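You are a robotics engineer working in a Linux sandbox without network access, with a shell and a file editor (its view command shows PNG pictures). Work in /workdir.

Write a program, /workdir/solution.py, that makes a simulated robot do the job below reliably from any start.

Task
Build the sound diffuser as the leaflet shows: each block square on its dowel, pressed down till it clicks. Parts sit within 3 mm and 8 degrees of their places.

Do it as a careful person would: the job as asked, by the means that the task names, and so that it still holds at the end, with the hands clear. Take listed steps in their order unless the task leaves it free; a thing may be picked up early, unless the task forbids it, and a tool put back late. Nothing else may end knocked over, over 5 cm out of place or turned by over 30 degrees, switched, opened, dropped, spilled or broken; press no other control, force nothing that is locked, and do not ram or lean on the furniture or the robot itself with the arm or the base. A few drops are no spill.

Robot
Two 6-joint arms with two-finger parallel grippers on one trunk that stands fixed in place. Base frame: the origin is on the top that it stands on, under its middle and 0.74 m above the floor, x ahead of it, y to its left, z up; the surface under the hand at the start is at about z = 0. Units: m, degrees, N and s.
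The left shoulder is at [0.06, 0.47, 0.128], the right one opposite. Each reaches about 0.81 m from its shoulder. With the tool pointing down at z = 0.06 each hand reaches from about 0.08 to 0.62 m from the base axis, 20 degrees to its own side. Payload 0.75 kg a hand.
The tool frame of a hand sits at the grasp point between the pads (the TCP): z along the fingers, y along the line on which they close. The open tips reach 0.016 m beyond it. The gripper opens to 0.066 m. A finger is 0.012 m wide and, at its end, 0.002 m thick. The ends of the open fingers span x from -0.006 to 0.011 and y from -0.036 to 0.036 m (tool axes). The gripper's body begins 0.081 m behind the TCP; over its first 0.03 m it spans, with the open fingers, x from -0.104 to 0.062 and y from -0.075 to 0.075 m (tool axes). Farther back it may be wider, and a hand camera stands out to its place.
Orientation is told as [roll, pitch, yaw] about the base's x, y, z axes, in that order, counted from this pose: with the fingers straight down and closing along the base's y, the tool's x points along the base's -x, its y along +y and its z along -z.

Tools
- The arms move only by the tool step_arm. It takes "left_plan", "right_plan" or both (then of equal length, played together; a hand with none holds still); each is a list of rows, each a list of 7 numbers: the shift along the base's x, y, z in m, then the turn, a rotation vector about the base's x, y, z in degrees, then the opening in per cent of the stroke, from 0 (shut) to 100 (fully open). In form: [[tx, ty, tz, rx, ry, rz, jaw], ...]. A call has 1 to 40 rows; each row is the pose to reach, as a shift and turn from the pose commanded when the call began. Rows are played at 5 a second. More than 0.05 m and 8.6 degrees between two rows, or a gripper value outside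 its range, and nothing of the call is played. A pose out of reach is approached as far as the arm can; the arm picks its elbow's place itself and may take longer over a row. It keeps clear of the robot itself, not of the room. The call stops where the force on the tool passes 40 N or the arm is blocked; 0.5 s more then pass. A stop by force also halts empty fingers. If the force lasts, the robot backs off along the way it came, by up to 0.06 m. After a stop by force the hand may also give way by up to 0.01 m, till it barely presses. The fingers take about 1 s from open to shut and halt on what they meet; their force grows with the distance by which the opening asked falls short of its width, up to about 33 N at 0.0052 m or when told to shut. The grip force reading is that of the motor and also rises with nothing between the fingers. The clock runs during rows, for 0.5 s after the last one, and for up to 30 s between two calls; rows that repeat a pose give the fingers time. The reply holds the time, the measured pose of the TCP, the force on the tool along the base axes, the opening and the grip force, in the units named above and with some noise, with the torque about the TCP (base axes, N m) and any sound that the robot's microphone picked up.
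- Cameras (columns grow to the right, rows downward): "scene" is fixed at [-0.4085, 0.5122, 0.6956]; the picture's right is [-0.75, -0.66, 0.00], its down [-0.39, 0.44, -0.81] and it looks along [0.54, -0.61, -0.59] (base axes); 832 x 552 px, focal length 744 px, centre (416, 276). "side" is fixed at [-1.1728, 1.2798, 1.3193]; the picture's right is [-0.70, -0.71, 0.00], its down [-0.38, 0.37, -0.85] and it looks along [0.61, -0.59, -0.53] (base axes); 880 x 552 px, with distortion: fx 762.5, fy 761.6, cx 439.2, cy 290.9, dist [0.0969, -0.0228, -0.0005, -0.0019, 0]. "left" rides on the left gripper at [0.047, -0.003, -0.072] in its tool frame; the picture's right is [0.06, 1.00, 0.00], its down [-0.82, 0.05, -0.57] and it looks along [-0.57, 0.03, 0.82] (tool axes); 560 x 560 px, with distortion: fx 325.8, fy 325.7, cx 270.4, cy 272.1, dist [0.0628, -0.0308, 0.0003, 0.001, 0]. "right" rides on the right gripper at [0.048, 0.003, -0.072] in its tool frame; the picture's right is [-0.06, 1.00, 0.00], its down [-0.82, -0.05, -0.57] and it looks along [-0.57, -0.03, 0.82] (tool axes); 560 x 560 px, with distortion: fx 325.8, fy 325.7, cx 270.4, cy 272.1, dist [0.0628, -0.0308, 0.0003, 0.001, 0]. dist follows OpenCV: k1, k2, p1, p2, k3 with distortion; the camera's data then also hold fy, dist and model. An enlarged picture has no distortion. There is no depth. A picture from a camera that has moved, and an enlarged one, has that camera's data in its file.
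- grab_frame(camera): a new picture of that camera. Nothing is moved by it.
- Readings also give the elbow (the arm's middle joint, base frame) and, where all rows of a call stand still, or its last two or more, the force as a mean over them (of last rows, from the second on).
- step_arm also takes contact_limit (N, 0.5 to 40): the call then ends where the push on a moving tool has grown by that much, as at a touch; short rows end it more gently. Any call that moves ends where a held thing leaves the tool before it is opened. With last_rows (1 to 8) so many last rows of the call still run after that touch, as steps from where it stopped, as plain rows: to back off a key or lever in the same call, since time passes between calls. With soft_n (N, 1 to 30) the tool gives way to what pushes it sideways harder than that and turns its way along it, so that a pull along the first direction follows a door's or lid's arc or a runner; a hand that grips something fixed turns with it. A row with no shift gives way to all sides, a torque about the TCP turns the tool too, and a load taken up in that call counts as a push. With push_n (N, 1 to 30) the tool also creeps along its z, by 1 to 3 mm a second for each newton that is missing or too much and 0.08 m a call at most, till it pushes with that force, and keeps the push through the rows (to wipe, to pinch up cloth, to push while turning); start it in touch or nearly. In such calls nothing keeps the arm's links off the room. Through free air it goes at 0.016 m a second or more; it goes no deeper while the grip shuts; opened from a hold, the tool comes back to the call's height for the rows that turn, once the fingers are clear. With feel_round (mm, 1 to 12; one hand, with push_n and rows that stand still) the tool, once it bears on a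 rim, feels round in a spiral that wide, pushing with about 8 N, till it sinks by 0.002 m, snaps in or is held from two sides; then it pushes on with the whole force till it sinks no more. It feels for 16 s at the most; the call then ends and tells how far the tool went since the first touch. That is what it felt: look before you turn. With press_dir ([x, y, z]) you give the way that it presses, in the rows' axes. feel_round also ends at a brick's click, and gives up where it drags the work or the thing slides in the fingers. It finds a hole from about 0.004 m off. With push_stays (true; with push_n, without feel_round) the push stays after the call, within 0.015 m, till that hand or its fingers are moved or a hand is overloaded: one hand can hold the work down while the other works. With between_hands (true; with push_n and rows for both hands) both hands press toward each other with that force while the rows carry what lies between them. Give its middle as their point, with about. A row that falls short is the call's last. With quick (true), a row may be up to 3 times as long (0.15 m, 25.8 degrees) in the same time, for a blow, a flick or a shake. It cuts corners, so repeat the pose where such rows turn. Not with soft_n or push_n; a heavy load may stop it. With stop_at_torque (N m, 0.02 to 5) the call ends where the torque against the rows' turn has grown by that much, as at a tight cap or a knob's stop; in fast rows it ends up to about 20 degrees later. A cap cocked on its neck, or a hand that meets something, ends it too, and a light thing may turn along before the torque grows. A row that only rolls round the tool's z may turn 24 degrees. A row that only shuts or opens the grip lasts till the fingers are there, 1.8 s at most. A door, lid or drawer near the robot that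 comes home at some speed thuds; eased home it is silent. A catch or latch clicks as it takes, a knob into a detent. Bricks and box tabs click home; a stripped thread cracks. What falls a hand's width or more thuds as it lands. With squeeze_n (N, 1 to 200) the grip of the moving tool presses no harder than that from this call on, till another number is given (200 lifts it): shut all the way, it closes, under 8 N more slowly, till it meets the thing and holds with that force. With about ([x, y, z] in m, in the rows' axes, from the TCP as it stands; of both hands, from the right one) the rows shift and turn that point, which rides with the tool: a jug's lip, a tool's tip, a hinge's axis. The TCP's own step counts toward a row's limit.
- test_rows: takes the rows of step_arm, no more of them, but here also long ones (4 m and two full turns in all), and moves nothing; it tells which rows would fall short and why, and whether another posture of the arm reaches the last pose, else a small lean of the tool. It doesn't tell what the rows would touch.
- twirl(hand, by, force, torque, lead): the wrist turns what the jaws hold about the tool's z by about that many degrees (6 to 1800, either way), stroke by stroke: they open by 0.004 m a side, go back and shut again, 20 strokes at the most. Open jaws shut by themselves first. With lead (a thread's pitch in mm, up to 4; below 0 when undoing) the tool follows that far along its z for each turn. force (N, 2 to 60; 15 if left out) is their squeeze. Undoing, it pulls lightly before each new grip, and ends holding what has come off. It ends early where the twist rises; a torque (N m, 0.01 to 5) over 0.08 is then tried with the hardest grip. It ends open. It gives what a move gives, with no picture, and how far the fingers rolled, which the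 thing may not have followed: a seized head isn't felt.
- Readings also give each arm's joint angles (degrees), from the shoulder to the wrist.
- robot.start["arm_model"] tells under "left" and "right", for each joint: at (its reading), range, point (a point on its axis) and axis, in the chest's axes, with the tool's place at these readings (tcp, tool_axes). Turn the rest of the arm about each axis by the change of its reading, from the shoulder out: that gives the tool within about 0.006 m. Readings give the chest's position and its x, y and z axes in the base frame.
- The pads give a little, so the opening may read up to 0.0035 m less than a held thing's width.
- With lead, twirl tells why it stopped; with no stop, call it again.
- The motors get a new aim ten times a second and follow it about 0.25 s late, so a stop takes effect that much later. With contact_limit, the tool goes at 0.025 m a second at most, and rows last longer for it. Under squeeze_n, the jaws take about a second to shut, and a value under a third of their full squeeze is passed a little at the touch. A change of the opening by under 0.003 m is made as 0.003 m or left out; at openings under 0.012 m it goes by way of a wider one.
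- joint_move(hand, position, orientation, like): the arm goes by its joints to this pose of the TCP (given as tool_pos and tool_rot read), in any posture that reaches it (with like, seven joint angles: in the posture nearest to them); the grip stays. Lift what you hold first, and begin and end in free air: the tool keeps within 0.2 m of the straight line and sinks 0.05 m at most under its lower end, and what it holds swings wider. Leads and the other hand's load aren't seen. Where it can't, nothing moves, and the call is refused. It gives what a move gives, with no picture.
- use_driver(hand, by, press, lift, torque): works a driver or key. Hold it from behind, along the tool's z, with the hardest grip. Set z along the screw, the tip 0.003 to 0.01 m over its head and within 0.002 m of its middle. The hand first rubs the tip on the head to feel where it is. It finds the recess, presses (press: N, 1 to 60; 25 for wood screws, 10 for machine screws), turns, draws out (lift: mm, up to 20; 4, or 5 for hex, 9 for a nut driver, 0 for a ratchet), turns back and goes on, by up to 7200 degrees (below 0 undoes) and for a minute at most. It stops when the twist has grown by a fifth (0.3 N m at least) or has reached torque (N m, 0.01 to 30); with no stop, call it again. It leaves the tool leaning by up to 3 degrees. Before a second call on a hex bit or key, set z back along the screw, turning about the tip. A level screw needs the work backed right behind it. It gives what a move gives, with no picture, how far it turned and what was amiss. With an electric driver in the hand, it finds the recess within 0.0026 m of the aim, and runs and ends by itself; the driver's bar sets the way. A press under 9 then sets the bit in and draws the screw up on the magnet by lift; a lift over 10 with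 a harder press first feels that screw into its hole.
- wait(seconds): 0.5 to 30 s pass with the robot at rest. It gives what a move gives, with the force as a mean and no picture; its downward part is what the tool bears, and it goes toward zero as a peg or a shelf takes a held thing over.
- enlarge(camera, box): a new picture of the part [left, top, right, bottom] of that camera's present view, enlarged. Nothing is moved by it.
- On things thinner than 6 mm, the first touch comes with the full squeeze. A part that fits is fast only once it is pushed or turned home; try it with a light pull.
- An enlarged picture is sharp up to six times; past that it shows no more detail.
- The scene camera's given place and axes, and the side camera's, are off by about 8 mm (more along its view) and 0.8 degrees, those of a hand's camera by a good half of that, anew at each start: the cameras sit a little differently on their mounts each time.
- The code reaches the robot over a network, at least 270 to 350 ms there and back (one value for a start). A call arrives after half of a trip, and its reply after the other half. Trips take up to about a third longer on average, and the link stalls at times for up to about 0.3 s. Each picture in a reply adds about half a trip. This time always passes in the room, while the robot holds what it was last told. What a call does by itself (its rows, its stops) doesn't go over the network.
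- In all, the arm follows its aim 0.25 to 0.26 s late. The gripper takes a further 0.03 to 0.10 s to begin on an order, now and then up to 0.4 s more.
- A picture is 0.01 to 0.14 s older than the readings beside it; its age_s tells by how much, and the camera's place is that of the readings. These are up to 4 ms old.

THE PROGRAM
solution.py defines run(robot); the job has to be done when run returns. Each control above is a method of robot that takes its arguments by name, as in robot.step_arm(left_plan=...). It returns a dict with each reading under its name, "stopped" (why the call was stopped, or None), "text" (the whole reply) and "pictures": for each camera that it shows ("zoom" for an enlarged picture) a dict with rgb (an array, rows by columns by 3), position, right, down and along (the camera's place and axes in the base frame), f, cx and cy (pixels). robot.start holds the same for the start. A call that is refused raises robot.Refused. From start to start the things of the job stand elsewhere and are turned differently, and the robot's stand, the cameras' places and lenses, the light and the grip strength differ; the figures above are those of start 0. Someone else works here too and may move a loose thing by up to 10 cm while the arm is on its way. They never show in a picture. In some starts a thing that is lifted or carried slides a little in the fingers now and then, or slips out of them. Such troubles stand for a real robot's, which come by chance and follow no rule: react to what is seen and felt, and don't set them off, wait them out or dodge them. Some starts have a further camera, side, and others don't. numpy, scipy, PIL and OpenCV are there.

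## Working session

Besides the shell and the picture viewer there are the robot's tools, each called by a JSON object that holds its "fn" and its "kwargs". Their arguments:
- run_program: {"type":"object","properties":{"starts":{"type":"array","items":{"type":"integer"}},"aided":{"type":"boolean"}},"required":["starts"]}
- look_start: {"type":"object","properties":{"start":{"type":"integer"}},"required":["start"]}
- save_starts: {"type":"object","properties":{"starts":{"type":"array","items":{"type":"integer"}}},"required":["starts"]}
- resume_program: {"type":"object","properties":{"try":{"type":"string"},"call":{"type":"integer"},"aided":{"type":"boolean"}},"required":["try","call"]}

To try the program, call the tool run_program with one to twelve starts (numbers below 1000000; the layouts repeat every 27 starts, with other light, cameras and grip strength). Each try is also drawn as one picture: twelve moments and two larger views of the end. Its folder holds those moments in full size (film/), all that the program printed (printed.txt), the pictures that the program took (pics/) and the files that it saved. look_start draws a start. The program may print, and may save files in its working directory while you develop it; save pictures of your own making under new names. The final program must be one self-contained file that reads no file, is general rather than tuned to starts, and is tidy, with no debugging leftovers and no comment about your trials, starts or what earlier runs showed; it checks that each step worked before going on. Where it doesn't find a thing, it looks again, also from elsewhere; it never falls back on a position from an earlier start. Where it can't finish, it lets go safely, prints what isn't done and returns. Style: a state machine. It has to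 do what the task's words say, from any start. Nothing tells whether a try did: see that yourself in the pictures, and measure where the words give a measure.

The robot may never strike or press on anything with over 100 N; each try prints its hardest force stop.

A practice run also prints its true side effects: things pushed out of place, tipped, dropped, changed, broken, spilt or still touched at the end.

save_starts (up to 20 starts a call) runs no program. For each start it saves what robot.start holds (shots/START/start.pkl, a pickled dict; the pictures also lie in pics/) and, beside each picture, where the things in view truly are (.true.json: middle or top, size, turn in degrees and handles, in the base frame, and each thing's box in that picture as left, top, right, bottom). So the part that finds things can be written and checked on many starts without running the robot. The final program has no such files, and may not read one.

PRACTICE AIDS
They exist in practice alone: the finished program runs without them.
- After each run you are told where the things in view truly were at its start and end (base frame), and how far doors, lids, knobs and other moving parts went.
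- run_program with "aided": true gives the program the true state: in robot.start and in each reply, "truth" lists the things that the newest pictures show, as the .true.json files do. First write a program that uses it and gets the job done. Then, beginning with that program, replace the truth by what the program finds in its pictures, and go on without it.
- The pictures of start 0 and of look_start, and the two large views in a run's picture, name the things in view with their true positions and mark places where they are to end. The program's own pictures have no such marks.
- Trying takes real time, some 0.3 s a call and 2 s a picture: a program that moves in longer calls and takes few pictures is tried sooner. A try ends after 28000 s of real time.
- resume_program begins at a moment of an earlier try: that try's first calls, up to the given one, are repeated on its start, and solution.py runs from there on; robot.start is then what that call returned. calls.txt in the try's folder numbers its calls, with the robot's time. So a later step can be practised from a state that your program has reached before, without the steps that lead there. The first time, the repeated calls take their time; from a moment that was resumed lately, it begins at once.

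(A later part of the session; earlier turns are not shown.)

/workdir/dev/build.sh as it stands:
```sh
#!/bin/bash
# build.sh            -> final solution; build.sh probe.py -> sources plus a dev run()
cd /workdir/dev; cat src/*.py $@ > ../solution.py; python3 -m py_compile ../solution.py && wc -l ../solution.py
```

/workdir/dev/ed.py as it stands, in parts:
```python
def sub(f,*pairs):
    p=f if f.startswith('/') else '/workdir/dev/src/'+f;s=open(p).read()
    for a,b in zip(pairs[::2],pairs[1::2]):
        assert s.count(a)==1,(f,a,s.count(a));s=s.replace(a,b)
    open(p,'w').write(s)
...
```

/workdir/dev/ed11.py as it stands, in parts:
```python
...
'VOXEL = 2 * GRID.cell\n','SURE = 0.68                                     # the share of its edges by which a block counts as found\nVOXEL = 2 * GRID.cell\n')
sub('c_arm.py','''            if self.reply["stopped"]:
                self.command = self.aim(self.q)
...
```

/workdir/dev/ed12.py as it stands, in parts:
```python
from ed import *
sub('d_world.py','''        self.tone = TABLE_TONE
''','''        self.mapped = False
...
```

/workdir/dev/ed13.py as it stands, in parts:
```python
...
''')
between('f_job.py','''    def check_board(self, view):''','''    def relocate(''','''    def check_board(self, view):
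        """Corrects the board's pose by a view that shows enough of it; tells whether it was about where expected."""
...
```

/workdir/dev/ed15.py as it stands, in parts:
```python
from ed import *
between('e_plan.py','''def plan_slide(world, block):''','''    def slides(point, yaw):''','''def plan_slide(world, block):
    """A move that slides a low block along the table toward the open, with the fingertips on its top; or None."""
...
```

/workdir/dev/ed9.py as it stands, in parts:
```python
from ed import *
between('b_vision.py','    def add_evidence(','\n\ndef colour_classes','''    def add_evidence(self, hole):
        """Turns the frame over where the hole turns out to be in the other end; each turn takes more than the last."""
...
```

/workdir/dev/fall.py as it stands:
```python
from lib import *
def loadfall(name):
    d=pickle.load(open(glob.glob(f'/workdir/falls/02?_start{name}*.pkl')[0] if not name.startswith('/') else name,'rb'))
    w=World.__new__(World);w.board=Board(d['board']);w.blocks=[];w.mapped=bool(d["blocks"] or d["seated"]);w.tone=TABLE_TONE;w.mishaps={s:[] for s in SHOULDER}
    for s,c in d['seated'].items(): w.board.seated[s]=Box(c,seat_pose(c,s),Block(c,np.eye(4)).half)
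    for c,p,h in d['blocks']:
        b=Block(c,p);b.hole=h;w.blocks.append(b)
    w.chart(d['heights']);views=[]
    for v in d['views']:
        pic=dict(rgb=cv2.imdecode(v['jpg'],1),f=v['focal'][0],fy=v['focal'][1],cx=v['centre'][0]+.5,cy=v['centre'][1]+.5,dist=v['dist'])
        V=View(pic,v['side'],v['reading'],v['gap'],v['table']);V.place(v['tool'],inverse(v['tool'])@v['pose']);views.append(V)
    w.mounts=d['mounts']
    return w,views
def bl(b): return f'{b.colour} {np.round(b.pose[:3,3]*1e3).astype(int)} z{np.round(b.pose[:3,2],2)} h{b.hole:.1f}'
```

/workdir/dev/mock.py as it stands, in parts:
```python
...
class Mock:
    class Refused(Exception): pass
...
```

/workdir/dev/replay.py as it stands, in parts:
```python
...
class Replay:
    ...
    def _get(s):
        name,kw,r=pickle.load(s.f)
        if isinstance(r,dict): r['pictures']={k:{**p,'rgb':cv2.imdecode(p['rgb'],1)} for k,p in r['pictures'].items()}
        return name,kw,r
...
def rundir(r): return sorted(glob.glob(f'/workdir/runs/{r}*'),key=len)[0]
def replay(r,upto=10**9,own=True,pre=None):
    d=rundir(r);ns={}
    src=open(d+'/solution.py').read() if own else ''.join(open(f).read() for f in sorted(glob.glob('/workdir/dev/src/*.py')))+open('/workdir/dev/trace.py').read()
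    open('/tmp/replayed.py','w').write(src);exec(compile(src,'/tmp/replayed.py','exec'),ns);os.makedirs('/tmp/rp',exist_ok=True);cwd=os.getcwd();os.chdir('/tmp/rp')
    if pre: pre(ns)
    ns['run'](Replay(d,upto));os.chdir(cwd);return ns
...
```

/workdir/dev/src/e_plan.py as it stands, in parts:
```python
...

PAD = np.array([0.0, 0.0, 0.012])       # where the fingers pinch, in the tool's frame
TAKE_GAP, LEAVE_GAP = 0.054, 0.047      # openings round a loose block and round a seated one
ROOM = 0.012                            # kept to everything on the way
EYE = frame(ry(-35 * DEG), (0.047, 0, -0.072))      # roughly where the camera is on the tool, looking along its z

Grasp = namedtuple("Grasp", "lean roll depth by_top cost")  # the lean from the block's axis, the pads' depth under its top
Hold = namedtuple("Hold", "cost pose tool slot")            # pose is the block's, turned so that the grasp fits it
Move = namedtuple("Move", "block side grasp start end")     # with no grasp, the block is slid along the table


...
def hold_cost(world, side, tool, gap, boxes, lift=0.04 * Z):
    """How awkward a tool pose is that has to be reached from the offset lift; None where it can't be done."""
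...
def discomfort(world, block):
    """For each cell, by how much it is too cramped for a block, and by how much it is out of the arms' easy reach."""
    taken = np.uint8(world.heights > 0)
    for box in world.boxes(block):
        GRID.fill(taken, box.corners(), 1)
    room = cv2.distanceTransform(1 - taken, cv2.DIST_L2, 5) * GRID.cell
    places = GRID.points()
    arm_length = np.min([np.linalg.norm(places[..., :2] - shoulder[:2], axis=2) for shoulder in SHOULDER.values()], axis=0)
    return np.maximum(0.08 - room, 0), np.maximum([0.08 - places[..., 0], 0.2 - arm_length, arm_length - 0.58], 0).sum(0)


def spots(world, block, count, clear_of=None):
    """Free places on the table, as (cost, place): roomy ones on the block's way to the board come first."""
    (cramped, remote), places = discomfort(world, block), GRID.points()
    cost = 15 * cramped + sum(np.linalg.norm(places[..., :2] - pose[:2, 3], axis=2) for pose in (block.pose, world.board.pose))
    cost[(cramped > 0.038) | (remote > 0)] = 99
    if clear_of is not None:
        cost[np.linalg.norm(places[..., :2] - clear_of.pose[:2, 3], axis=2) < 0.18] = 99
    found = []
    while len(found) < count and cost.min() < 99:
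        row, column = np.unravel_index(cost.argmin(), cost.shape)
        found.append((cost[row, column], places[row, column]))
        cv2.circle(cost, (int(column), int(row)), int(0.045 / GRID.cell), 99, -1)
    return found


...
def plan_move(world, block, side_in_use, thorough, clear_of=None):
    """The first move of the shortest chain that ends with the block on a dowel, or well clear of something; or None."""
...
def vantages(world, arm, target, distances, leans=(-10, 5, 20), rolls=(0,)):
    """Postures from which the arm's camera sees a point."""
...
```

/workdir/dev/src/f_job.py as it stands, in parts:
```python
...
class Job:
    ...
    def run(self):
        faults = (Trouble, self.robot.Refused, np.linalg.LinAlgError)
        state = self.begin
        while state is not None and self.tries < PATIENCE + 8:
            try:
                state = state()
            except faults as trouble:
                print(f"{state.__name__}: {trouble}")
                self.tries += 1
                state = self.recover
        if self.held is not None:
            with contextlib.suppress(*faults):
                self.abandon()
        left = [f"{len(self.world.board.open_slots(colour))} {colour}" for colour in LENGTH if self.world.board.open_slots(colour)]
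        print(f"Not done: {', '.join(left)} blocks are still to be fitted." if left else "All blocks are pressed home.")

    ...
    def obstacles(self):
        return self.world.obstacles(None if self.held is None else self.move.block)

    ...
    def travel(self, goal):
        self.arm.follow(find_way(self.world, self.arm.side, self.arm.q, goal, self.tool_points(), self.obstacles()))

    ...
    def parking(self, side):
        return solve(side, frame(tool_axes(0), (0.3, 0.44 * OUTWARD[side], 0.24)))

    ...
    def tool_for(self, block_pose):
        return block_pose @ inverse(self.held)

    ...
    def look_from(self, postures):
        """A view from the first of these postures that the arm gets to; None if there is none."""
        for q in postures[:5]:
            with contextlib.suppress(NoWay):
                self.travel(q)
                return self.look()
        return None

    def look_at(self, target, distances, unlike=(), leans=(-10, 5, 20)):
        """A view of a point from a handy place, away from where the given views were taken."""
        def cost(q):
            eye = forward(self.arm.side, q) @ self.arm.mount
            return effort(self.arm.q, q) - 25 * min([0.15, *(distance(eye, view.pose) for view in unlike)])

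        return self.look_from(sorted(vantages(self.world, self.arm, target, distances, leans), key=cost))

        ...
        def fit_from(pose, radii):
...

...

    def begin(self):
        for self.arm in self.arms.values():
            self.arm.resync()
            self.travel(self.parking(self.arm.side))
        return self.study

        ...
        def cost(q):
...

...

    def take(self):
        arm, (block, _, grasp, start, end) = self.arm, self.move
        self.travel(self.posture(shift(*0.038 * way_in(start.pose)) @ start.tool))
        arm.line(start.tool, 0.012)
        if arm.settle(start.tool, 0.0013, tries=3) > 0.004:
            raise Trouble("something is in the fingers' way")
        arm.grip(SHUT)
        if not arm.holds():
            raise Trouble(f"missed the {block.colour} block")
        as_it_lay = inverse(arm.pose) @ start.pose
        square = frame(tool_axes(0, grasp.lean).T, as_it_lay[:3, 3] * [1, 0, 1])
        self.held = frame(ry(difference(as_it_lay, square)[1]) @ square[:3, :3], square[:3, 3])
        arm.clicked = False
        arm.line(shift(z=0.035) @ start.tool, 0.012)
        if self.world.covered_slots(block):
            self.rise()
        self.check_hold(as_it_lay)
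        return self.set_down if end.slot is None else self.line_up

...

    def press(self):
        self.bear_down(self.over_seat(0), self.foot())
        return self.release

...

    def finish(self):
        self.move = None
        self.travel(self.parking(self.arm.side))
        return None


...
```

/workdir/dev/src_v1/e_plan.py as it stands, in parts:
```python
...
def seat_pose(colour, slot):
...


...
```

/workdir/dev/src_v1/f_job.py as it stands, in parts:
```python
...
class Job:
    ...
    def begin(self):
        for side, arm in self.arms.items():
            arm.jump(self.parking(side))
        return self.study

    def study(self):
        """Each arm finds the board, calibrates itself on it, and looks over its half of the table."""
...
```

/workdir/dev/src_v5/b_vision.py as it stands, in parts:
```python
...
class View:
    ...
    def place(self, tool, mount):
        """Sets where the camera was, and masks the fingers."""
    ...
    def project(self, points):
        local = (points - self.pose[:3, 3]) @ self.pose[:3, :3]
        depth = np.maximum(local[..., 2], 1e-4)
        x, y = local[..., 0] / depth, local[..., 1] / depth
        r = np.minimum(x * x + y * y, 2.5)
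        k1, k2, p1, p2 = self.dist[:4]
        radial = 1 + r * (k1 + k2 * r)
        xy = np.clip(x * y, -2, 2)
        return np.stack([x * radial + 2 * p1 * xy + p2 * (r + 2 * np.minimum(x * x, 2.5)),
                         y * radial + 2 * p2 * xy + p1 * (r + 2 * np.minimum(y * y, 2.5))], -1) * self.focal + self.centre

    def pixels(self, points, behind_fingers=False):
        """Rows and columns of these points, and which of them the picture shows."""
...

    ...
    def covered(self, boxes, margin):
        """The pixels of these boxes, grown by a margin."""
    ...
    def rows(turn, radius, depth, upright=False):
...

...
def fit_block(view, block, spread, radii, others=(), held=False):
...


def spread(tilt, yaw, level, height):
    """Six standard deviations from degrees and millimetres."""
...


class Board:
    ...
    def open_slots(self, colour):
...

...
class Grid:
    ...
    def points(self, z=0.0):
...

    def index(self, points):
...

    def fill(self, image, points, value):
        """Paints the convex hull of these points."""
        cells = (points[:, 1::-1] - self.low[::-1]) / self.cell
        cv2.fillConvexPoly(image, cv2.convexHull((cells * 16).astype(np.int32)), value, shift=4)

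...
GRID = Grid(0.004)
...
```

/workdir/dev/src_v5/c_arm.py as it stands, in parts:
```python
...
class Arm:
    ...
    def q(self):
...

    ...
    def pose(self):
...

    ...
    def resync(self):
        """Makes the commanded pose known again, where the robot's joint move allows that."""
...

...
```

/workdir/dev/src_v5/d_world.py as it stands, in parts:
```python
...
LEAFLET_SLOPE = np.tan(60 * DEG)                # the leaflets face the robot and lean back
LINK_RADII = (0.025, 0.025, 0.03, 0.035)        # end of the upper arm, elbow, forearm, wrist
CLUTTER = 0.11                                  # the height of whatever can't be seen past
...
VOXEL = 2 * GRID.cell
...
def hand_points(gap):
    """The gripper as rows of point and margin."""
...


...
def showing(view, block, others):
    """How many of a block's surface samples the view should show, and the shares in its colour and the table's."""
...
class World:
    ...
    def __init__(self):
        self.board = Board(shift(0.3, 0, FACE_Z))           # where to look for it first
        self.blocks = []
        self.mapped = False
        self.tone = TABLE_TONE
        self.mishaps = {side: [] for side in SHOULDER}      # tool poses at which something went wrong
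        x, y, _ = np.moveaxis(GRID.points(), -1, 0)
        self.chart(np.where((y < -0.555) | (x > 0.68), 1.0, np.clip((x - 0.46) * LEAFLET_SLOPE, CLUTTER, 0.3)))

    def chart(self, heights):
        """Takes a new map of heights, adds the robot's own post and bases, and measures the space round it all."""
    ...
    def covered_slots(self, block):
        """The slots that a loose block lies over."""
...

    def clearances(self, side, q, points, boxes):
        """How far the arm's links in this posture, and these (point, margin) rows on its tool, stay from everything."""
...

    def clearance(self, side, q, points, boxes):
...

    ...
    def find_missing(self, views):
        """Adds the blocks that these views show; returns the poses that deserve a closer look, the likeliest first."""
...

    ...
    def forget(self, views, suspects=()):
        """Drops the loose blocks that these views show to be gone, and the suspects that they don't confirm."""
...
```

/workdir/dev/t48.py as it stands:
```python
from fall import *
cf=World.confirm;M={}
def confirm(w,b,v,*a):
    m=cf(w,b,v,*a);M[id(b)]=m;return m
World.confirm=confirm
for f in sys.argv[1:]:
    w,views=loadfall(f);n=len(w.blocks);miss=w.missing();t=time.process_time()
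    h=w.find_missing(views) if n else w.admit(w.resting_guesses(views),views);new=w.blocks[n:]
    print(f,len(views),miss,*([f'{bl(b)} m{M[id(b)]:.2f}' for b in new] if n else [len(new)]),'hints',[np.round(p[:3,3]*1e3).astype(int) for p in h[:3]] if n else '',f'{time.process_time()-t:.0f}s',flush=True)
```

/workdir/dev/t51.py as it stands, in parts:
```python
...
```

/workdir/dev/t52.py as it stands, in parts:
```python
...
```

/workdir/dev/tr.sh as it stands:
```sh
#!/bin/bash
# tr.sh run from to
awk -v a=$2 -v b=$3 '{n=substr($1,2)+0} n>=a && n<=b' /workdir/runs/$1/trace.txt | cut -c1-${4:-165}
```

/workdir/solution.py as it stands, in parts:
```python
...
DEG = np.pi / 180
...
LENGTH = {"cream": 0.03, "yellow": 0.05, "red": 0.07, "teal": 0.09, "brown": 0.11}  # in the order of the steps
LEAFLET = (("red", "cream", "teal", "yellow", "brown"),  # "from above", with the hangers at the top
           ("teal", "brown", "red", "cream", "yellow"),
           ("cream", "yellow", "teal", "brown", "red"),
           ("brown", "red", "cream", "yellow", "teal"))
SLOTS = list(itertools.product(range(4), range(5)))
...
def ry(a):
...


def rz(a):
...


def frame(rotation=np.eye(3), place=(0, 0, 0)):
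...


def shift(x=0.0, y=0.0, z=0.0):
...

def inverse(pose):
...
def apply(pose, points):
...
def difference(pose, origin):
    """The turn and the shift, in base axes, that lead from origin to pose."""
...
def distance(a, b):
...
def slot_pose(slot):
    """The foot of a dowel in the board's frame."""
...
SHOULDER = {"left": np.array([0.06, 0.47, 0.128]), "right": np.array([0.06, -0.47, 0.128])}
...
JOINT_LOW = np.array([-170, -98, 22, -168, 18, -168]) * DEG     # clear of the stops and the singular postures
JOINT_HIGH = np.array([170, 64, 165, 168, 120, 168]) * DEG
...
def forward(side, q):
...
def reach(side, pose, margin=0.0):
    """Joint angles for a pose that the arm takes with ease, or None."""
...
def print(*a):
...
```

View /workdir/m.png

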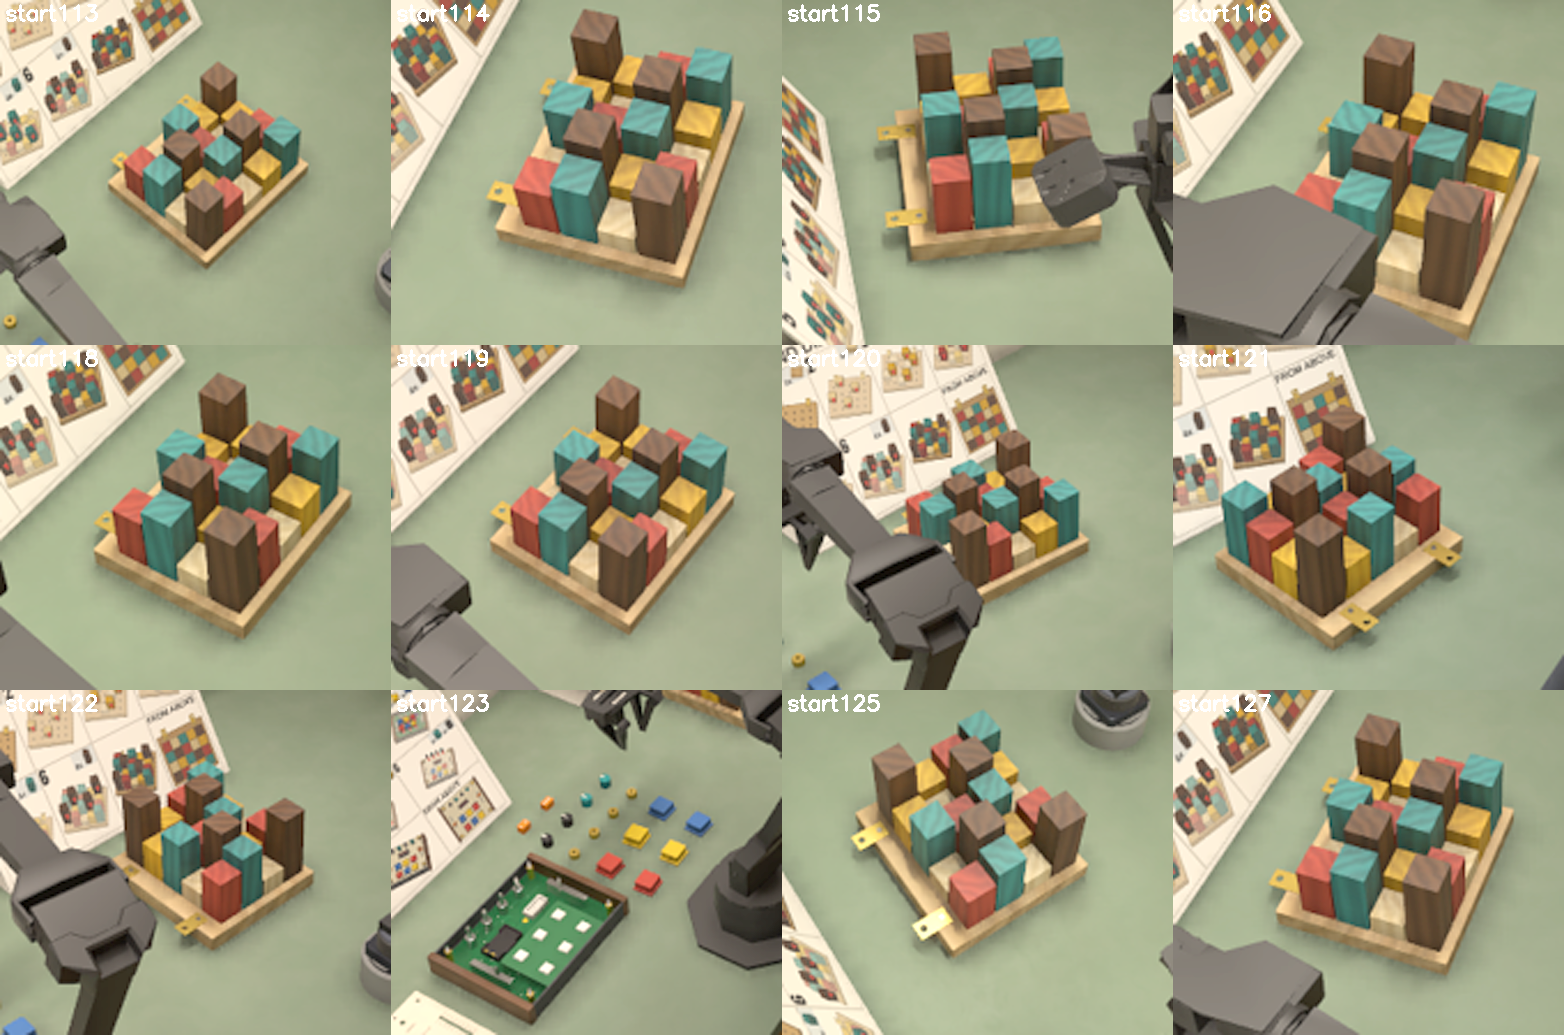

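```bash
cd /workdir/dev; ./tr.sh 029_start127 903 985 110 | grep -v settle | head -48;  ./tr.sh 029_start114 683 765 110 | grep -v settle | head -50
```

```text
[904 1963]  hold fits2 sup0.95 n76 [-0.2 -0.1 -0.2 -0.7 -1.1 -0.2]
[906 1969]  hold fits1 sup0.93 n74 [ 0.  -0.1  0.3  0.  -0.   0.1]
[906 1969]  board fits7 sup0.82 n153 [ 0.3  0.5  0.3 -0.8  0.1 -0.9]
[908 1971]  hold fits1 sup0.87 n69 [ 0.  -0.1  0.  -0.1 -0.   0. ]
[908 1971]  board fits7 sup0.84 n162 [-0.1  0.  -0.1  0.6 -0.9 -0.1]
[910 1976]    foot [-0.2  1.2 58.8]
[912 1977]  hold fits1 sup0.92 n61 [-0.  -0.2  0.  -0.2  0.   0.1]
[912 1977]  board fits7 sup0.87 n184 [ 0.1 -0.   0.1 -0.2  0.3  0.1]
[915 1983]    foot [-1.9  0.9 40.5]
[917 1985]  hold fits1 sup0.98 n57 [-0.  -0.1  0.  -0.1  0.  -0. ]
[917 1985]  board fits7 sup0.80 n187 [-0.1  0.1 -0.  -0.2 -0.5  0.4]
[921 1992]    foot [ 0.1  2.3 18.8]
[923 1993]  hold fits1 sup1.00 n50 [-0.   0.1 -0.   0.1  0.   0. ]
[923 1993]  board fits7 sup0.74 n175 [ 0.1 -0.1  0.   0.2 -0.2  0.1]
[927 2001]    foot [ 1.9  0.8 10.9]
[929 2002]  hold fits1 sup1.00 n50 [-0.1  0.2  0.   0.1  0.1 -0.1]
[929 2002]  board fits7 sup0.78 n186 [ 0.   0.   0.  -0.2  0.3 -0.3]
[933 2010]    foot [-1.1  0.3 11.2]
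[935 2011]  hold fits1 sup0.96 n50 [-0.1  0.2 -0.   0.1  0.  -0. ]
[935 2011]  board fits7 sup0.73 n171 [-0.  -0.1  0.   0.2 -0.1 -0.1]
[939 2018]    foot [ 1.8  1.  11. ]
[941 2020]  hold fits1 sup1.00 n52 [-0.1  0.5 -0.   0.3  0.  -0.2]
[941 2020]  board fits7 sup0.75 n170 [-0.   0.2 -0.  -0.5  0.3 -0.8]
[944 2026]    foot [ 0.9  0.6 12.3]
[946 2027]  hold fits1 sup0.98 n49 [ 0. -0. -0. -0. -0.  0.]
[946 2027]  board fits7 sup0.76 n178 [ 0.1 -0.1 -0.   0.4 -0.3  1.3]
[949 2033]    foot [ 0.1  0.3 10.1]
[951 2034]  hold fits1 sup0.98 n49 [-0.1 -0.3 -0.  -0.2  0.   0.1]
[951 2034]  board fits7 sup0.81 n187 [-0.2 -0.1 -0.1  0.1 -0.6 -0.6]
[955 2042]    foot [ 1.1  0.1 11.3]
[957 2043]  hold fits1 sup0.98 n51 [ 0.1 -0.1  0.  -0.1 -0.  -0.1]
[957 2043]  board fits7 sup0.76 n174 [ 0.1  0.1  0.  -0.2  0.6  0.2]
[960 2049]    foot [-0.9  0.1 11.2]
[962 2051]  hold fits1 sup0.96 n49 [ 0.  -0.4 -0.  -0.2 -0.   0.1]
[962 2051]  board fits7 sup0.78 n185 [ 0.1  0.1  0.1 -0.1 -0.   0.2]
[966 2058]    foot [-1.8  0.1 10.9]
[968 2060]  hold fits1 sup0.98 n51 [ 0.1 -0.1  0.  -0.1 -0.  -0. ]
[968 2060]  board fits7 sup0.78 n184 [-0.1  0.   0.  -0.  -0.  -0. ]
[972 2067]    foot [ 1.3 -0.2 11.2]
[974 2068]  hold fits1 sup1.00 n52 [ 0.   0.1  0.   0.1 -0.  -0.1]
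[974 2068]  board fits7 sup0.78 n181 [ 0.  -0.1 -0.2  0.4  0.2  0. ]
[978 2076]    foot [-0.   0.8  4.5]
[979 2078]    < step_arm ['heard: snap'] None
[979 2078]    push 18 [1.5, -1.7, 17.2] [ 0.4 -0.5 -1.3]
[981 2080]  hold fits1 sup1.00 n44 [-0.1 -0.5 -0.  -0.4  0.1  0.1]
[981 2080]  board fits7 sup0.73 n161 [ 0.1 -0.   0.  -0.  -0.  -0.2]
[981 2080]    foot [-0.2  1.4 -0.8]
[981 2080] SEATED teal [-0.2  1.4 -0.8] [ 0.  -1.  -0.3]
[684 1400]  hold fits1 sup0.99 n93 [-0.  -0.  -0.1  0.   0.  -0. ]
[684 1400]  board fits7 sup0.87 n193 [-0.  -0.1 -0.1  1.1 -0.  -0.6]
[685 1403]    foot [-0.   1.3 62.5]
[687 1405]  hold fits1 sup0.96 n90 [-0.1  0.   0.   0.   0.   0. ]
[687 1405]  board fits7 sup0.87 n218 [-0.1 -0.1 -0.   0.1 -0.4  0.2]
[689 1410]    foot [-0.4  0.2 43.8]
[691 1411]  hold fits1 sup0.83 n78 [ 0.  -0.1  0.  -0.  -0.   0. ]
[691 1411]  board fits7 sup0.83 n209 [-0.1 -0.  -0.1  0.1 -0.2 -0. ]
[694 1418]    foot [ 0.5 -0.3 21.2]
[696 1419]  hold fits1 sup0.96 n79 [ 0.1 -0.1  0.  -0.1 -0.  -0. ]
[696 1419]  board fits7 sup0.77 n182 [ 0.  -0.   0.1  0.2  0.4  0.1]
[700 1427]    foot [-2.2  2.2 11.3]
[702 1428]  hold fits1 sup0.96 n74 [ 0.5  1.6 -0.3  0.8 -0.3 -0.4]
[702 1428]  board fits7 sup0.75 n174 [-0.1  0.  -0.1 -0.2 -0.   0. ]
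[706 1436]    foot [ 1.2  1.5 11.5]
[708 1438]  hold fits1 sup0.92 n68 [ 0.2  0.7 -0.1  0.3 -0.1 -0.3]
[708 1438]  board fits7 sup0.81 n185 [ 0.1 -0.   0.1 -0.1 -0.1 -0.1]
[712 1445]    foot [ 0.2 -0.3 11.4]
[714 1447]  hold fits1 sup0.95 n70 [ 0.1  0.1 -0.   0.  -0.1 -0.1]
[714 1447]  board fits7 sup0.76 n174 [-0.   0.  -0.   0.  -0.2  0. ]
[716 1451]    foot [ 0.3  0.4 11.4]
[718 1453]  hold fits1 sup0.93 n70 [ 0.1  0.8 -0.2  0.4 -0.1 -0.3]
[718 1453]  board fits7 sup0.81 n186 [ 0.1 -0.1 -0.   0.2  0.4  0.1]
[722 1460]    foot [-1.1  0.3 11.3]
[724 1462]  hold fits1 sup0.88 n70 [ 0.1  0.3 -0.1  0.1 -0.  -0.2]
[724 1462]  board fits7 sup0.75 n165 [-0.1  0.1 -0.  -0.4 -0.3  0.1]
[728 1469]    foot [ 1.3 -0.2 11.4]
[730 1471]  hold fits1 sup0.90 n73 [-0.1  0.1  0.   0.   0.  -0.1]
[730 1471]  board fits7 sup0.77 n178 [ 0.1 -0.1  0.   0.2  0.1 -0.2]
[732 1476]    foot [-2.   1.4 11.6]
[734 1477]  hold fits1 sup0.93 n74 [-0.2  0.   0.1 -0.   0.1 -0.2]
[734 1477]  board fits7 sup0.75 n167 [-0.   0.   0.  -0.3  0.1  0.2]
[738 1485]    foot [-0.3 -0.5 11.6]
[740 1486]  hold fits1 sup0.96 n73 [-0.  -0.   0.1  0.   0.  -0. ]
[740 1486]  board fits7 sup0.76 n174 [ 0.1 -0.  -0.   0.4  0.4 -0.1]
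[741 1489]    foot [ 1.8 -0.4 11.4]
[743 1491]  hold fits1 sup0.91 n73 [ 0.1  0.4 -0.1  0.2 -0.  -0.1]
[743 1491]  board fits7 sup0.77 n175 [-0.1 -0.   0.  -0.1 -0.6  0. ]
[747 1498]    foot [-1.4 -0.5 11.3]
[749 1500]  hold fits1 sup0.89 n71 [-0.   0.   0.1  0.1  0.  -0.1]
[749 1500]  board fits7 sup0.78 n169 [ 0.3 -0.   0.1 -0.1  1.8  0.1]
[753 1507]    foot [ 1.2 -0.7 11.1]
[755 1509]  hold fits1 sup0.87 n67 [-0.  -0.1 -0.  -0.1 -0.   0. ]
[755 1509]  board fits7 sup0.77 n177 [-0.3  0.1 -0.2  0.2 -1.6 -0.2]
[759 1516]    foot [0.3 0.5 5.2]
[760 1519]    < step_arm ['heard: snap'] None
[760 1519]    push 18 [-0.2, 1.8, 19.8] [ 1.1 -0.4 -0.2]
[762 1521]  hold fits1 sup0.88 n65 [-0.3 -0.   0.  -0.   0.2 -0.1]
[762 1521]  board fits7 sup0.79 n165 [-0.   0.   0.  -0.1 -0.1  0.4]
[762 1521]    foot [-0.2  1.  -0.4]
```

```bash
cd /workdir/dev; cp -r src src_v6; ./build.sh; python3 -m pyflakes ../solution.py 2>&1 | head; python3 -m pycodestyle --max-line-length=130 ../solution.py 2>&1 | head -5; awk 'length>120' ../solution.py | wc -l; awk 'length>130 {print FNR": "length}' ../solution.py; cat > t57.py <<'E'
import ast,re,collections
s=open('/workdir/solution.py').read();t=ast.parse(s)
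names=collections.Counter(re.findall(r'[A-Za-z_]\w*',re.sub(r'#.*','',re.sub(r'"""[\s\S]*?"""','',s))))
for n in ast.walk(t):
    if isinstance(n,(ast.FunctionDef,ast.ClassDef)) and names[n.name]<2: print('unused def',n.name)
    if isinstance(n,ast.Name) and isinstance(n.ctx,ast.Store) and names[n.id]<2: print('unused name',n.id)
    if isinstance(n,ast.Attribute) and isinstance(n.ctx,ast.Store) and not any(isinstance(m,ast.Attribute) and m.attr==n.attr and isinstance(m.ctx,ast.Load) for m in ast.walk(t)): print('unused attr',n.attr)
    if isinstance(n,(ast.Import,ast.ImportFrom)):
        for a in n.names:
            if names[a.asname or a.name]<2: print('unused import',a.name)
    if isinstance(n,ast.FunctionDef):
        used={m.id for m in ast.walk(n) if isinstance(m,ast.Name) and isinstance(m.ctx,ast.Load)}
        for a in n.args.args:
            if a.arg not in used and a.arg!='self': print('unused arg',n.name,a.arg)
        for m in ast.walk(n):
            if isinstance(m,ast.Name) and isinstance(m.ctx,ast.Store) and m.id not in used and m.id!='_': print('unused local',n.name,m.id)
E
python3 t57.py; awk 'length>120 {print FNR": "$0}' ../solution.py
```

```text
1877 ../solution.py
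python3.13: No module named pyflakes
python3.13: No module named pycodestyle
36
349: 131
376: 132
379: 137
874: 131
1059: 132
1089: 134
1258: 131
1278: 133
1374: 131
1410: 134
1432: 132
1687: 131
1688: 132
unused local rectangles score
unused local rectangles score
280:                          y * radial + 2 * p2 * xy + p1 * (r + 2 * np.minimum(y * y, 2.5))], -1) * self.focal + self.centre
349:         return np.column_stack([middle + out * radius, np.cross(Z, out) * (not upright) + Z * upright, middle, np.ones(len(tips))])
376:         weight = np.clip((contrast - 0.05) / 0.2, 0, 1) * own * np.where(rows[:, 9:] > 0, np.where(outside[colour], 0.35, 1), alike)
379:         weight = np.clip((contrast - 0.04) / 0.15, 0, 1) * wood * np.where(step.sum(2) < 0, *((1, 0) if colour == "tip" else (0.5, 0.8)))
737:         errors = [difference(forward(view.side, view.reading + settings[view.side][0]) @ settings[view.side][1] @ seen, pose)
831:         return sum(image[index] * shown for image, (index, shown) in zip(votes, (view.pixels(points) for view in views)))
874:         self.space = np.float32(np.where(solid, 0.5 - distance_transform_edt(solid), distance_transform_edt(~solid) - 0.5) * VOXEL)
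949:             votes = [np.select([view.masks[look] & ~view.covered(alike, 0.002), view.masks["table"], view.covered(blocks, 0.002)],
979:         """Takes over the guesses that fit in and that the views bear out; returns the doubtful ones with their merits."""
1001:             shares = [showing(view, block, self.boxes(block)) for view in views if distance(view.pose, block.pose) < 0.45]
1034:         screened = cv2.morphologyEx(np.uint8(~table & (x > 0.44) & (x < 0.66) & (y > -0.5)), cv2.MORPH_OPEN, np.ones((19, 61)))
1052: Grasp = namedtuple("Grasp", "lean roll depth by_top cost")  # the lean from the block's axis, the pads' depth under its top
1059:     by_top = [Grasp(lean * DEG, 0, sink - 0.004 * np.cos(lean * DEG) - 0.011 * np.sin(lean * DEG), True, cost + abs(lean - 18) / 80)
1089:     tops = [board.pose @ slot_pose(slot) @ [0, 0, 2 * board.seated[slot].half[2] if slot in board.seated else 0, 1] for slot in SLOTS]
1144:     arm_length = np.min([np.linalg.norm(places[..., :2] - shoulder[:2], axis=2) for shoulder in SHOULDER.values()], axis=0)
1145:     return np.maximum(0.08 - room, 0), np.maximum([0.08 - places[..., 0], 0.2 - arm_length, arm_length - 0.58], 0).sum(0)
1151:     cost = 15 * cramped + sum(np.linalg.norm(places[..., :2] - pose[:2, 3], axis=2) for pose in (block.pose, world.board.pose))
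1185:         goals = [(board.pose @ seat_pose(colour, slot), slot) for slot in board.open_slots(colour) if slot not in covered]
1240:         return [(15 * badness[GRID.index(body + step)].mean() + np.linalg.norm(step), point, step) for step in steps[2:]]
1250:             if all(hold_cost(world, side, shift(*step * share) @ tool, 0, boxes) is not None for share in (1, 0.5, 0.25, 0.75)):
1258:     yield from (plan_move(world, fallen, side_in_use, True, world.board) for fallen in world.blocks if world.covered_slots(fallen))
1278:         found += list(np.clip(q + np.random.default_rng(0).normal((0, -10, -10, 0, 0, 0), 14, (16, 6)) * DEG, JOINT_LOW, JOINT_HIGH))
1333: SURVEY = ((0.10, 0.03), (0.13, 0.22), (0.30, 0.26), (0.30, 0.46), (0.52, 0.46), (0.57, 0.29), (0.48, 0.08))  # x, y outward
1374:         left = [f"{len(self.world.board.open_slots(colour))} {colour}" for colour in LENGTH if self.world.board.open_slots(colour)]
1410:             return q[2] > JOINT_LOW[2] - 6 * DEG and q[4] > 4 * DEG and (self.world.clearances(arm.side, q, points, []) > least).all()
1432:         return self.tool_for(board @ seat_pose(self.move.block.colour, end.slot) @ frame(rz(quarter * np.pi / 2), (*aside, height)))
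1527:         self.world.forget(self.views, [block for block in self.world.blocks if distance(block.pose, shift(*place[:2])) < 0.12])
1552:         fit = max((fit_block(view, block, spread(0.7, 5, 4, 2), radii, others) for radii in ((8, 4, 2), (24, 12, 6, 3, 2))),
1576:         best = max((fit_from(view.tool @ held, (6, 3, 2)) for held in (self.held, *other_guesses)), key=lambda fit: fit.support)
1612:             postures = vantages(world, self.arm, world.board.pose[:3, 3], (0.25, 0.32, 0.4), (-5, 10, 25, 40), (-25, 0, 25))
1656:             print(f"choose: no way to take a {colours[0]} block" if blocks else f"choose: no {colours[0]} block in sight")
1674:         view = self.look_from(sorted(vantages(self.world, self.arm, block.pose[:3, 3], (0.18, 0.24), (10, 22, 34)), key=cost))
1687:         stands = [reach(side, shift(z=up) @ start.tool @ shift(z=-back)) for up in (0.015, 0.035, 0.06) for back in (0.065, 0.045)]
1688:         stands = [q for q in stands if q is not None and world.clearance(side, q, hand_points(TAKE_GAP), world.obstacles()) > 0.006]
1689:         view = self.look_from(stands if block.failures % 3 < 2 else []) or self.look_at(block.pose[:3, 3], (0.16, 0.2, 0.26))
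1857:             hints = [hint for hint in world.find_missing(self.views) if all(distance(hint, old) > 0.04 for old in tried)]
```

```bash
cd /workdir/dev; cat > ed16.py <<'E'
from ed import *
sub('b_vision.py',
'''        return np.stack([x * radial + 2 * p1 * xy + p2 * (r + 2 * np.minimum(x * x, 2.5)),
                         y * radial + 2 * p2 * xy + p1 * (r + 2 * np.minimum(y * y, 2.5))], -1) * self.focal + self.centre
''','''        u = x * radial + 2 * p1 * xy + p2 * (r + 2 * np.minimum(x * x, 2.5))
        v = y * radial + 2 * p2 * xy + p1 * (r + 2 * np.minimum(y * y, 2.5))
        return np.stack([u, v], -1) * self.focal + self.centre
''',
'''        return np.column_stack([middle + out * radius, np.cross(Z, out) * (not upright) + Z * upright, middle, np.ones(len(tips))])
''','''        direction = np.tile(Z, (len(tips), 1)) if upright else np.cross(Z, out)
        return np.column_stack([middle + out * radius, direction, middle, np.ones(len(tips))])
''',
'''        weight = np.clip((contrast - 0.05) / 0.2, 0, 1) * own * np.where(rows[:, 9:] > 0, np.where(outside[colour], 0.35, 1), alike)
''','''        beyond = np.where(rows[:, 9:] > 0, np.where(outside[colour], 0.35, 1), alike)
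        weight = np.clip((contrast - 0.05) / 0.2, 0, 1) * own * beyond
''',
'''        weight = np.clip((contrast - 0.04) / 0.15, 0, 1) * wood * np.where(step.sum(2) < 0, *((1, 0) if colour == "tip" else (0.5, 0.8)))
''','''        darker, lighter = (1, 0) if colour == "tip" else (0.5, 0.8)
        weight = np.clip((contrast - 0.04) / 0.15, 0, 1) * wood * np.where(step.sum(2) < 0, darker, lighter)
''')
sub('c_arm.py',
'''        errors = [difference(forward(view.side, view.reading + settings[view.side][0]) @ settings[view.side][1] @ seen, pose)
                  for view, seen in sightings]
''','''        errors = []
        for view, seen in sightings:
            offsets, mount = settings[view.side]
            errors.append(difference(forward(view.side, view.reading + offsets) @ mount @ seen, pose))
''')
sub('d_world.py',
'''LINK_RADII = ''','''SAFE_RIGHT, SAFE_AHEAD = -0.555, 0.68           # the arms keep within these till the table is mapped,
SAFE_SLOPE_FROM = 0.46                          # and above a leaflet's slope that starts here
LINK_RADII = ''',
'''        self.chart(np.where((y < -0.555) | (x > 0.68), 1.0, np.clip((x - 0.46) * LEAFLET_SLOPE, CLUTTER, 0.3)))
''','''        slope = np.clip((x - SAFE_SLOPE_FROM) * LEAFLET_SLOPE, CLUTTER, 0.3)
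        self.chart(np.where((y < SAFE_RIGHT) | (x > SAFE_AHEAD), 1.0, slope))
''',
'''        return sum(image[index] * shown for image, (index, shown) in zip(votes, (view.pixels(points) for view in views)))
''','''        found = (view.pixels(points) for view in views)
        return sum(image[index] * shown for image, (index, shown) in zip(votes, found))
''',
'''        self.space = np.float32(np.where(solid, 0.5 - distance_transform_edt(solid), distance_transform_edt(~solid) - 0.5) * VOXEL)
''','''        voxels = np.where(solid, 0.5 - distance_transform_edt(solid), distance_transform_edt(~solid) - 0.5)
        self.space = np.float32(voxels * VOXEL)
''',
'''            votes = [np.select([view.masks[look] & ~view.covered(alike, 0.002), view.masks["table"], view.covered(blocks, 0.002)],
                               [1, -3, -0.3], -1.5) for view in views]
''','''            votes = [np.select([view.masks[look] & ~view.covered(alike, 0.002), view.masks["table"],
                                view.covered(blocks, 0.002)], [1, -3, -0.3], -1.5) for view in views]
''',
'''        """Takes over the guesses that fit in and that the views bear out; returns the doubtful ones with their merits."""
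''','''        """Takes over the guesses that fit in and that the views bear out; returns (merit, block) for doubtful ones."""
''',
'''            shares = [showing(view, block, self.boxes(block)) for view in views if distance(view.pose, block.pose) < 0.45]
''','''            near = [view for view in views if distance(view.pose, block.pose) < 0.45]
            shares = [showing(view, block, self.boxes(block)) for view in near]
''',
'''        screened = cv2.morphologyEx(np.uint8(~table & (x > 0.44) & (x < 0.66) & (y > -0.5)), cv2.MORPH_OPEN, np.ones((19, 61)))
        if screened.any():
''','''        ahead = (x > 0.44) & (x < 0.66) & (y > -0.5)
        screened = cv2.morphologyEx(np.uint8(~table & ahead), cv2.MORPH_OPEN, np.ones((19, 61)))
        if screened.any():      # what hides a wide stretch of the table ahead is the leaflet
''')
sub('e_plan.py',
'''PAD = np.array([0.0, 0.0, 0.012])       # where the fingers pinch, in the tool's frame
TAKE_GAP, LEAVE_GAP = 0.054, 0.047      # openings round a loose block and round a seated one
ROOM = 0.012                            # kept to everything on the way
EYE = frame(ry(-35 * DEG), (0.047, 0, -0.072))      # roughly where the camera is on the tool, looking along its z

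Grasp = namedtuple("Grasp", "lean roll depth by_top cost")  # the lean from the block's axis, the pads' depth under its top
Hold = namedtuple("Hold", "cost pose tool slot")            # pose is the block's, turned so that the grasp fits it
Move = namedtuple("Move", "block side grasp start end")     # with no grasp, the block is slid along the table
''','''PAD = np.array([0.0, 0.0, 0.012])                   # where the fingers pinch, in the tool's frame
EYE = frame(ry(-35 * DEG), (0.047, 0, -0.072))      # roughly where the camera is on the tool, looking along its z
TAKE_GAP, LEAVE_GAP = 0.054, 0.047                  # openings round a loose block and round a seated one
ROOM = 0.012                                        # kept to everything on the way

Grasp = namedtuple("Grasp", "lean roll depth by_top cost")  # lean from the block's axis, pads' depth under its top
Hold = namedtuple("Hold", "cost pose tool slot")            # pose is the block's, turned so that the grasp fits it
Move = namedtuple("Move", "block side grasp start end")     # with no grasp, the block is slid along the table
''',
'''    by_top = [Grasp(lean * DEG, 0, sink - 0.004 * np.cos(lean * DEG) - 0.011 * np.sin(lean * DEG), True, cost + abs(lean - 18) / 80)
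''','''    by_top = [Grasp(lean * DEG, 0, sink - 0.004 * np.cos(lean * DEG) - 0.011 * np.sin(lean * DEG), True,
                    cost + abs(lean - 18) / 80)
''',
'''    tops = [board.pose @ slot_pose(slot) @ [0, 0, 2 * board.seated[slot].half[2] if slot in board.seated else 0, 1] for slot in SLOTS]
    seen = apply(inverse(tool @ EYE), np.array(tops)[:, :3])
''','''    tops = [apply(slot_pose(slot), Z * LENGTH[LEAFLET[slot[0]][slot[1]]] * (slot in board.seated)) for slot in SLOTS]
    seen = apply(inverse(tool @ EYE) @ board.pose, tops)
''',
'''    places = GRID.points()
    arm_length = np.min([np.linalg.norm(places[..., :2] - shoulder[:2], axis=2) for shoulder in SHOULDER.values()], axis=0)
    return np.maximum(0.08 - room, 0), np.maximum([0.08 - places[..., 0], 0.2 - arm_length, arm_length - 0.58], 0).sum(0)
''','''    stretch = np.min([GRID.distances(shoulder) for shoulder in SHOULDER.values()], axis=0)
    remote = np.maximum([0.08 - GRID.points()[..., 0], 0.2 - stretch, stretch - 0.58], 0).sum(0)
    return np.maximum(0.08 - room, 0), remote
''',
'''    cost = 15 * cramped + sum(np.linalg.norm(places[..., :2] - pose[:2, 3], axis=2) for pose in (block.pose, world.board.pose))
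''','''    cost = 15 * cramped + sum(GRID.distances(thing.pose[:3, 3]) for thing in (block, world.board))
''',
'''        cost[np.linalg.norm(places[..., :2] - clear_of.pose[:2, 3], axis=2) < 0.18] = 99
''','''        cost[GRID.distances(clear_of.pose[:3, 3]) < 0.18] = 99
''',
'''        goals = [(board.pose @ seat_pose(colour, slot), slot) for slot in board.open_slots(colour) if slot not in covered]
''','''        slots = [slot for slot in board.open_slots(colour) if slot not in covered]
        goals = [(board.pose @ seat_pose(colour, slot), slot) for slot in slots]
''',
'''        return [(15 * badness[GRID.index(body + step)].mean() + np.linalg.norm(step), point, step) for step in steps[2:]]
''','''        return [(15 * badness[GRID.index(body + step)].mean() + np.linalg.norm(step), point, step)
                for step in steps[2:]]
''',
'''            if all(hold_cost(world, side, shift(*step * share) @ tool, 0, boxes) is not None for share in (1, 0.5, 0.25, 0.75)):
''','''            on_the_way = (shift(*step * share) @ tool for share in (1, 0.5, 0.25, 0.75))
            if all(hold_cost(world, side, pose, 0, boxes) is not None for pose in on_the_way):
''',
'''    yield from (plan_move(world, fallen, side_in_use, True, world.board) for fallen in world.blocks if world.covered_slots(fallen))
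''','''    fallen = [block for block in world.blocks if world.covered_slots(block)]
    yield from (plan_move(world, block, side_in_use, True, world.board) for block in fallen)
''',
'''        found += list(np.clip(q + np.random.default_rng(0).normal((0, -10, -10, 0, 0, 0), 14, (16, 6)) * DEG, JOINT_LOW, JOINT_HIGH))
''','''        scatter = np.random.default_rng(0).normal((0, -10, -10, 0, 0, 0), 14, (16, 6)) * DEG
        found += list(np.clip(q + scatter, JOINT_LOW, JOINT_HIGH))
''')
sub('b_vision.py','''    def fill(self, image, points, value):''','''    def distances(self, point):
        """Of each cell from a point, seen from above."""
        return np.linalg.norm(self.points()[..., :2] - point[:2], axis=2)

    def fill(self, image, points, value):''')
sub('f_job.py',
'''SURVEY = ((0.10, 0.03), (0.13, 0.22), (0.30, 0.26), (0.30, 0.46), (0.52, 0.46), (0.57, 0.29), (0.48, 0.08))  # x, y outward
''','''SURVEY = ((0.10, 0.03), (0.13, 0.22), (0.30, 0.26), (0.30, 0.46),               # points to look at: x, and y outward
          (0.52, 0.46), (0.57, 0.29), (0.48, 0.08))
''',
'''np.linalg.LinAlgError)''','''ValueError)''',
'''        left = [f"{len(self.world.board.open_slots(colour))} {colour}" for colour in LENGTH if self.world.board.open_slots(colour)]
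''','''        counts = {colour: len(self.world.board.open_slots(colour)) for colour in LENGTH}
        left = [f"{count} {colour}" for colour, count in counts.items() if count]
''',
'''            return q[2] > JOINT_LOW[2] - 6 * DEG and q[4] > 4 * DEG and (self.world.clearances(arm.side, q, points, []) > least).all()
''','''            within_reach = q[2] > JOINT_LOW[2] - 6 * DEG and q[4] > 4 * DEG
            return within_reach and (self.world.clearances(arm.side, q, points, []) > least).all()
''',
'''        return self.tool_for(board @ seat_pose(self.move.block.colour, end.slot) @ frame(rz(quarter * np.pi / 2), (*aside, height)))
''','''        seat = board @ seat_pose(self.move.block.colour, end.slot)
        return self.tool_for(seat @ frame(rz(quarter * np.pi / 2), (*aside, height)))
''',
'''        self.world.forget(self.views, [block for block in self.world.blocks if distance(block.pose, shift(*place[:2])) < 0.12])
''','''        near = [block for block in self.world.blocks if distance(block.pose, shift(*place[:2])) < 0.12]
        self.world.forget(self.views, near)
''',
'''        fit = max((fit_block(view, block, spread(0.7, 5, 4, 2), radii, others) for radii in ((8, 4, 2), (24, 12, 6, 3, 2))),
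                  key=lambda fit: fit.support)
''','''        fits = [fit_block(view, block, spread(0.7, 5, 4, 2), radii, others) for radii in ((8, 4, 2), (24, 12, 6, 3, 2))]
        fit = max(fits, key=lambda fit: fit.support)
''',
'''        best = max((fit_from(view.tool @ held, (6, 3, 2)) for held in (self.held, *other_guesses)), key=lambda fit: fit.support)
''','''        fits = [fit_from(view.tool @ held, (6, 3, 2)) for held in (self.held, *other_guesses)]
        best = max(fits, key=lambda fit: fit.support)
''',
'''        for self.arm in self.arms.values():
            self.arm.resync()
            self.travel(self.parking(self.arm.side))
''','''        for side, arm in self.arms.items():
            self.arm = arm
            arm.resync()
            self.travel(self.parking(side))
''',
'''            postures = vantages(world, self.arm, world.board.pose[:3, 3], (0.25, 0.32, 0.4), (-5, 10, 25, 40), (-25, 0, 25))
''','''            middle = world.board.pose[:3, 3]
            postures = vantages(world, self.arm, middle, (0.25, 0.32, 0.4), (-5, 10, 25, 40), (-25, 0, 25))
''',
'''            print(f"choose: no way to take a {colours[0]} block" if blocks else f"choose: no {colours[0]} block in sight")
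''','''            print(f"choose: no {colours[0]} block {'can be taken' if blocks else 'is in sight'}")
''',
'''        view = self.look_from(sorted(vantages(self.world, self.arm, block.pose[:3, 3], (0.18, 0.24), (10, 22, 34)), key=cost))
''','''        postures = vantages(self.world, self.arm, block.pose[:3, 3], (0.18, 0.24), (10, 22, 34))
        view = self.look_from(sorted(postures, key=cost))
''',
'''        stands = [reach(side, shift(z=up) @ start.tool @ shift(z=-back)) for up in (0.015, 0.035, 0.06) for back in (0.065, 0.045)]
        stands = [q for q in stands if q is not None and world.clearance(side, q, hand_points(TAKE_GAP), world.obstacles()) > 0.006]
        view = self.look_from(stands if block.failures % 3 < 2 else []) or self.look_at(block.pose[:3, 3], (0.16, 0.2, 0.26))
''','''        stands = [reach(side, shift(z=up) @ start.tool @ shift(z=-back))
                  for up in (0.015, 0.035, 0.06) for back in (0.065, 0.045) if block.failures % 3 < 2]
        hand, boxes = hand_points(TAKE_GAP), world.obstacles()
        stands = [q for q in stands if q is not None and world.clearance(side, q, hand, boxes) > 0.006]
        view = self.look_from(stands) or self.look_at(block.pose[:3, 3], (0.16, 0.2, 0.26))
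''',
'''            hints = [hint for hint in world.find_missing(self.views) if all(distance(hint, old) > 0.04 for old in tried)]
''','''            hints = world.find_missing(self.views)
            hints = [hint for hint in hints if all(distance(hint, old) > 0.04 for old in tried)]
''',
'''    def take(self):
''','''    def take(self):
        """Grips the block and lifts it."""
''',
'''    def press(self):
''','''    def press(self):
        """Presses the block down till it clicks."""
''',
'''    def finish(self):
''','''    def finish(self):
        """Takes the hand clear of the work."""
''',
'''    def begin(self):
''','''    def begin(self):
        """Takes both arms out of each other's way."""
''')
E
python3 ed16.py; ./build.sh; awk 'length>120 {print FNR": "$0}' ../solution.py; python3 t57.py
cat > t58.py <<'E'
# t58 run upto: the present sources on a recorded run; how far do their calls differ from the recorded ones?
import sys,replay,numpy as np,glob,os
r,upto=sys.argv[1],int(sys.argv[2]);worst=[0,0]
class R(replay.Replay):
    def __getattr__(s,name):
        def call(**kw):
            s.n+=1
            if s.n>s.upto: raise SystemExit
            try: n,k,r=s._get()
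            except EOFError: raise SystemExit
            assert n==name and k.keys()==kw.keys(),(s.n,n,name)
            for a in k:
                if not isinstance(k[a],str):
                    e=abs(np.array(k[a])-np.array(kw[a])).max()
                    if e>worst[0]: worst[:]=e,s.n
            if isinstance(r,str): raise s.Refused(r)
            s.t=r.get('time_s',s.t);return r
        return call
R.__name__='Replay';ns={}
exec(''.join(open(f).read() for f in [*sorted(glob.glob('/workdir/dev/src/*.py')),'/workdir/dev/trace.py',*['/workdir/dev/'+a for a in sys.argv[3:]]]),ns)
os.makedirs(f'/tmp/rp{r}',exist_ok=True);os.chdir(f'/tmp/rp{r}');x=R(replay.rundir(r),upto);ns['run'](x);print(r,'calls',x.n,'worst',worst)
E
(timeout 560 python3 t58.py 029_start113 1300 e4.py 2>&1 | tail -7) & (timeout 560 python3 t58.py 029_start125 1300 e4.py 2>&1 | tail -7); wait
```

```text
1916 ../solution.py
unused local rectangles score
unused local rectangles score
[498] take: stopped in row 5 (right hand): the held thing left the tool; the
[924] set_down: stopped in row 13 (right hand): the held thing left the tool
[1031] take: stopped in row 5 (left hand): the held thing left the tool; the 
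[1052] take: stopped in row 5 (right hand): the held thing left the tool; the
[1121] All blocks are pressed home.
seated 20 cpu 293
029_start125 calls 1121 worst [0, 0]
[367] line_up: the left hand can't get to where the yellow block needs it
[495] line_up: stopped in row 6 (right hand): the held thing left the tool; 
[510] peek: the red block isn't where it was
[1023] take: stopped in row 5 (right hand): the held thing left the tool; the
[1204] All blocks are pressed home.
seated 20 cpu 347
029_start113 calls 1204 worst [0, 0]
```

```bash
cd /workdir/dev; python3 t52.py | head -2; python3 t48.py 27_0174 40_0883 | cut -c1-150; cp -r src src_v7; ./build.sh; grep -n "_log\|pickle\|open(" ../solution.py; md5sum ../solution.py
```

```text
('left', None, array([0.52, 0.  , 0.06]), array([-0.01,  0.19,  0.  ]), np.float64(0.85), 0, None) 1s
None 2s
27_0174 4 ['cream'] cream [358  13  49] z[-0.38  0.07  0.92] h2.0 m0.92 hints [] 4s
40_0883 4 ['teal'] teal [ 538 -141   48] z[-0.5  -0.   -0.86] h0.0 m0.99 hints [] 2s
1916 ../solution.py
38463ea01b51f4cc8bf8ab6924f11e1e  ../solution.py
```

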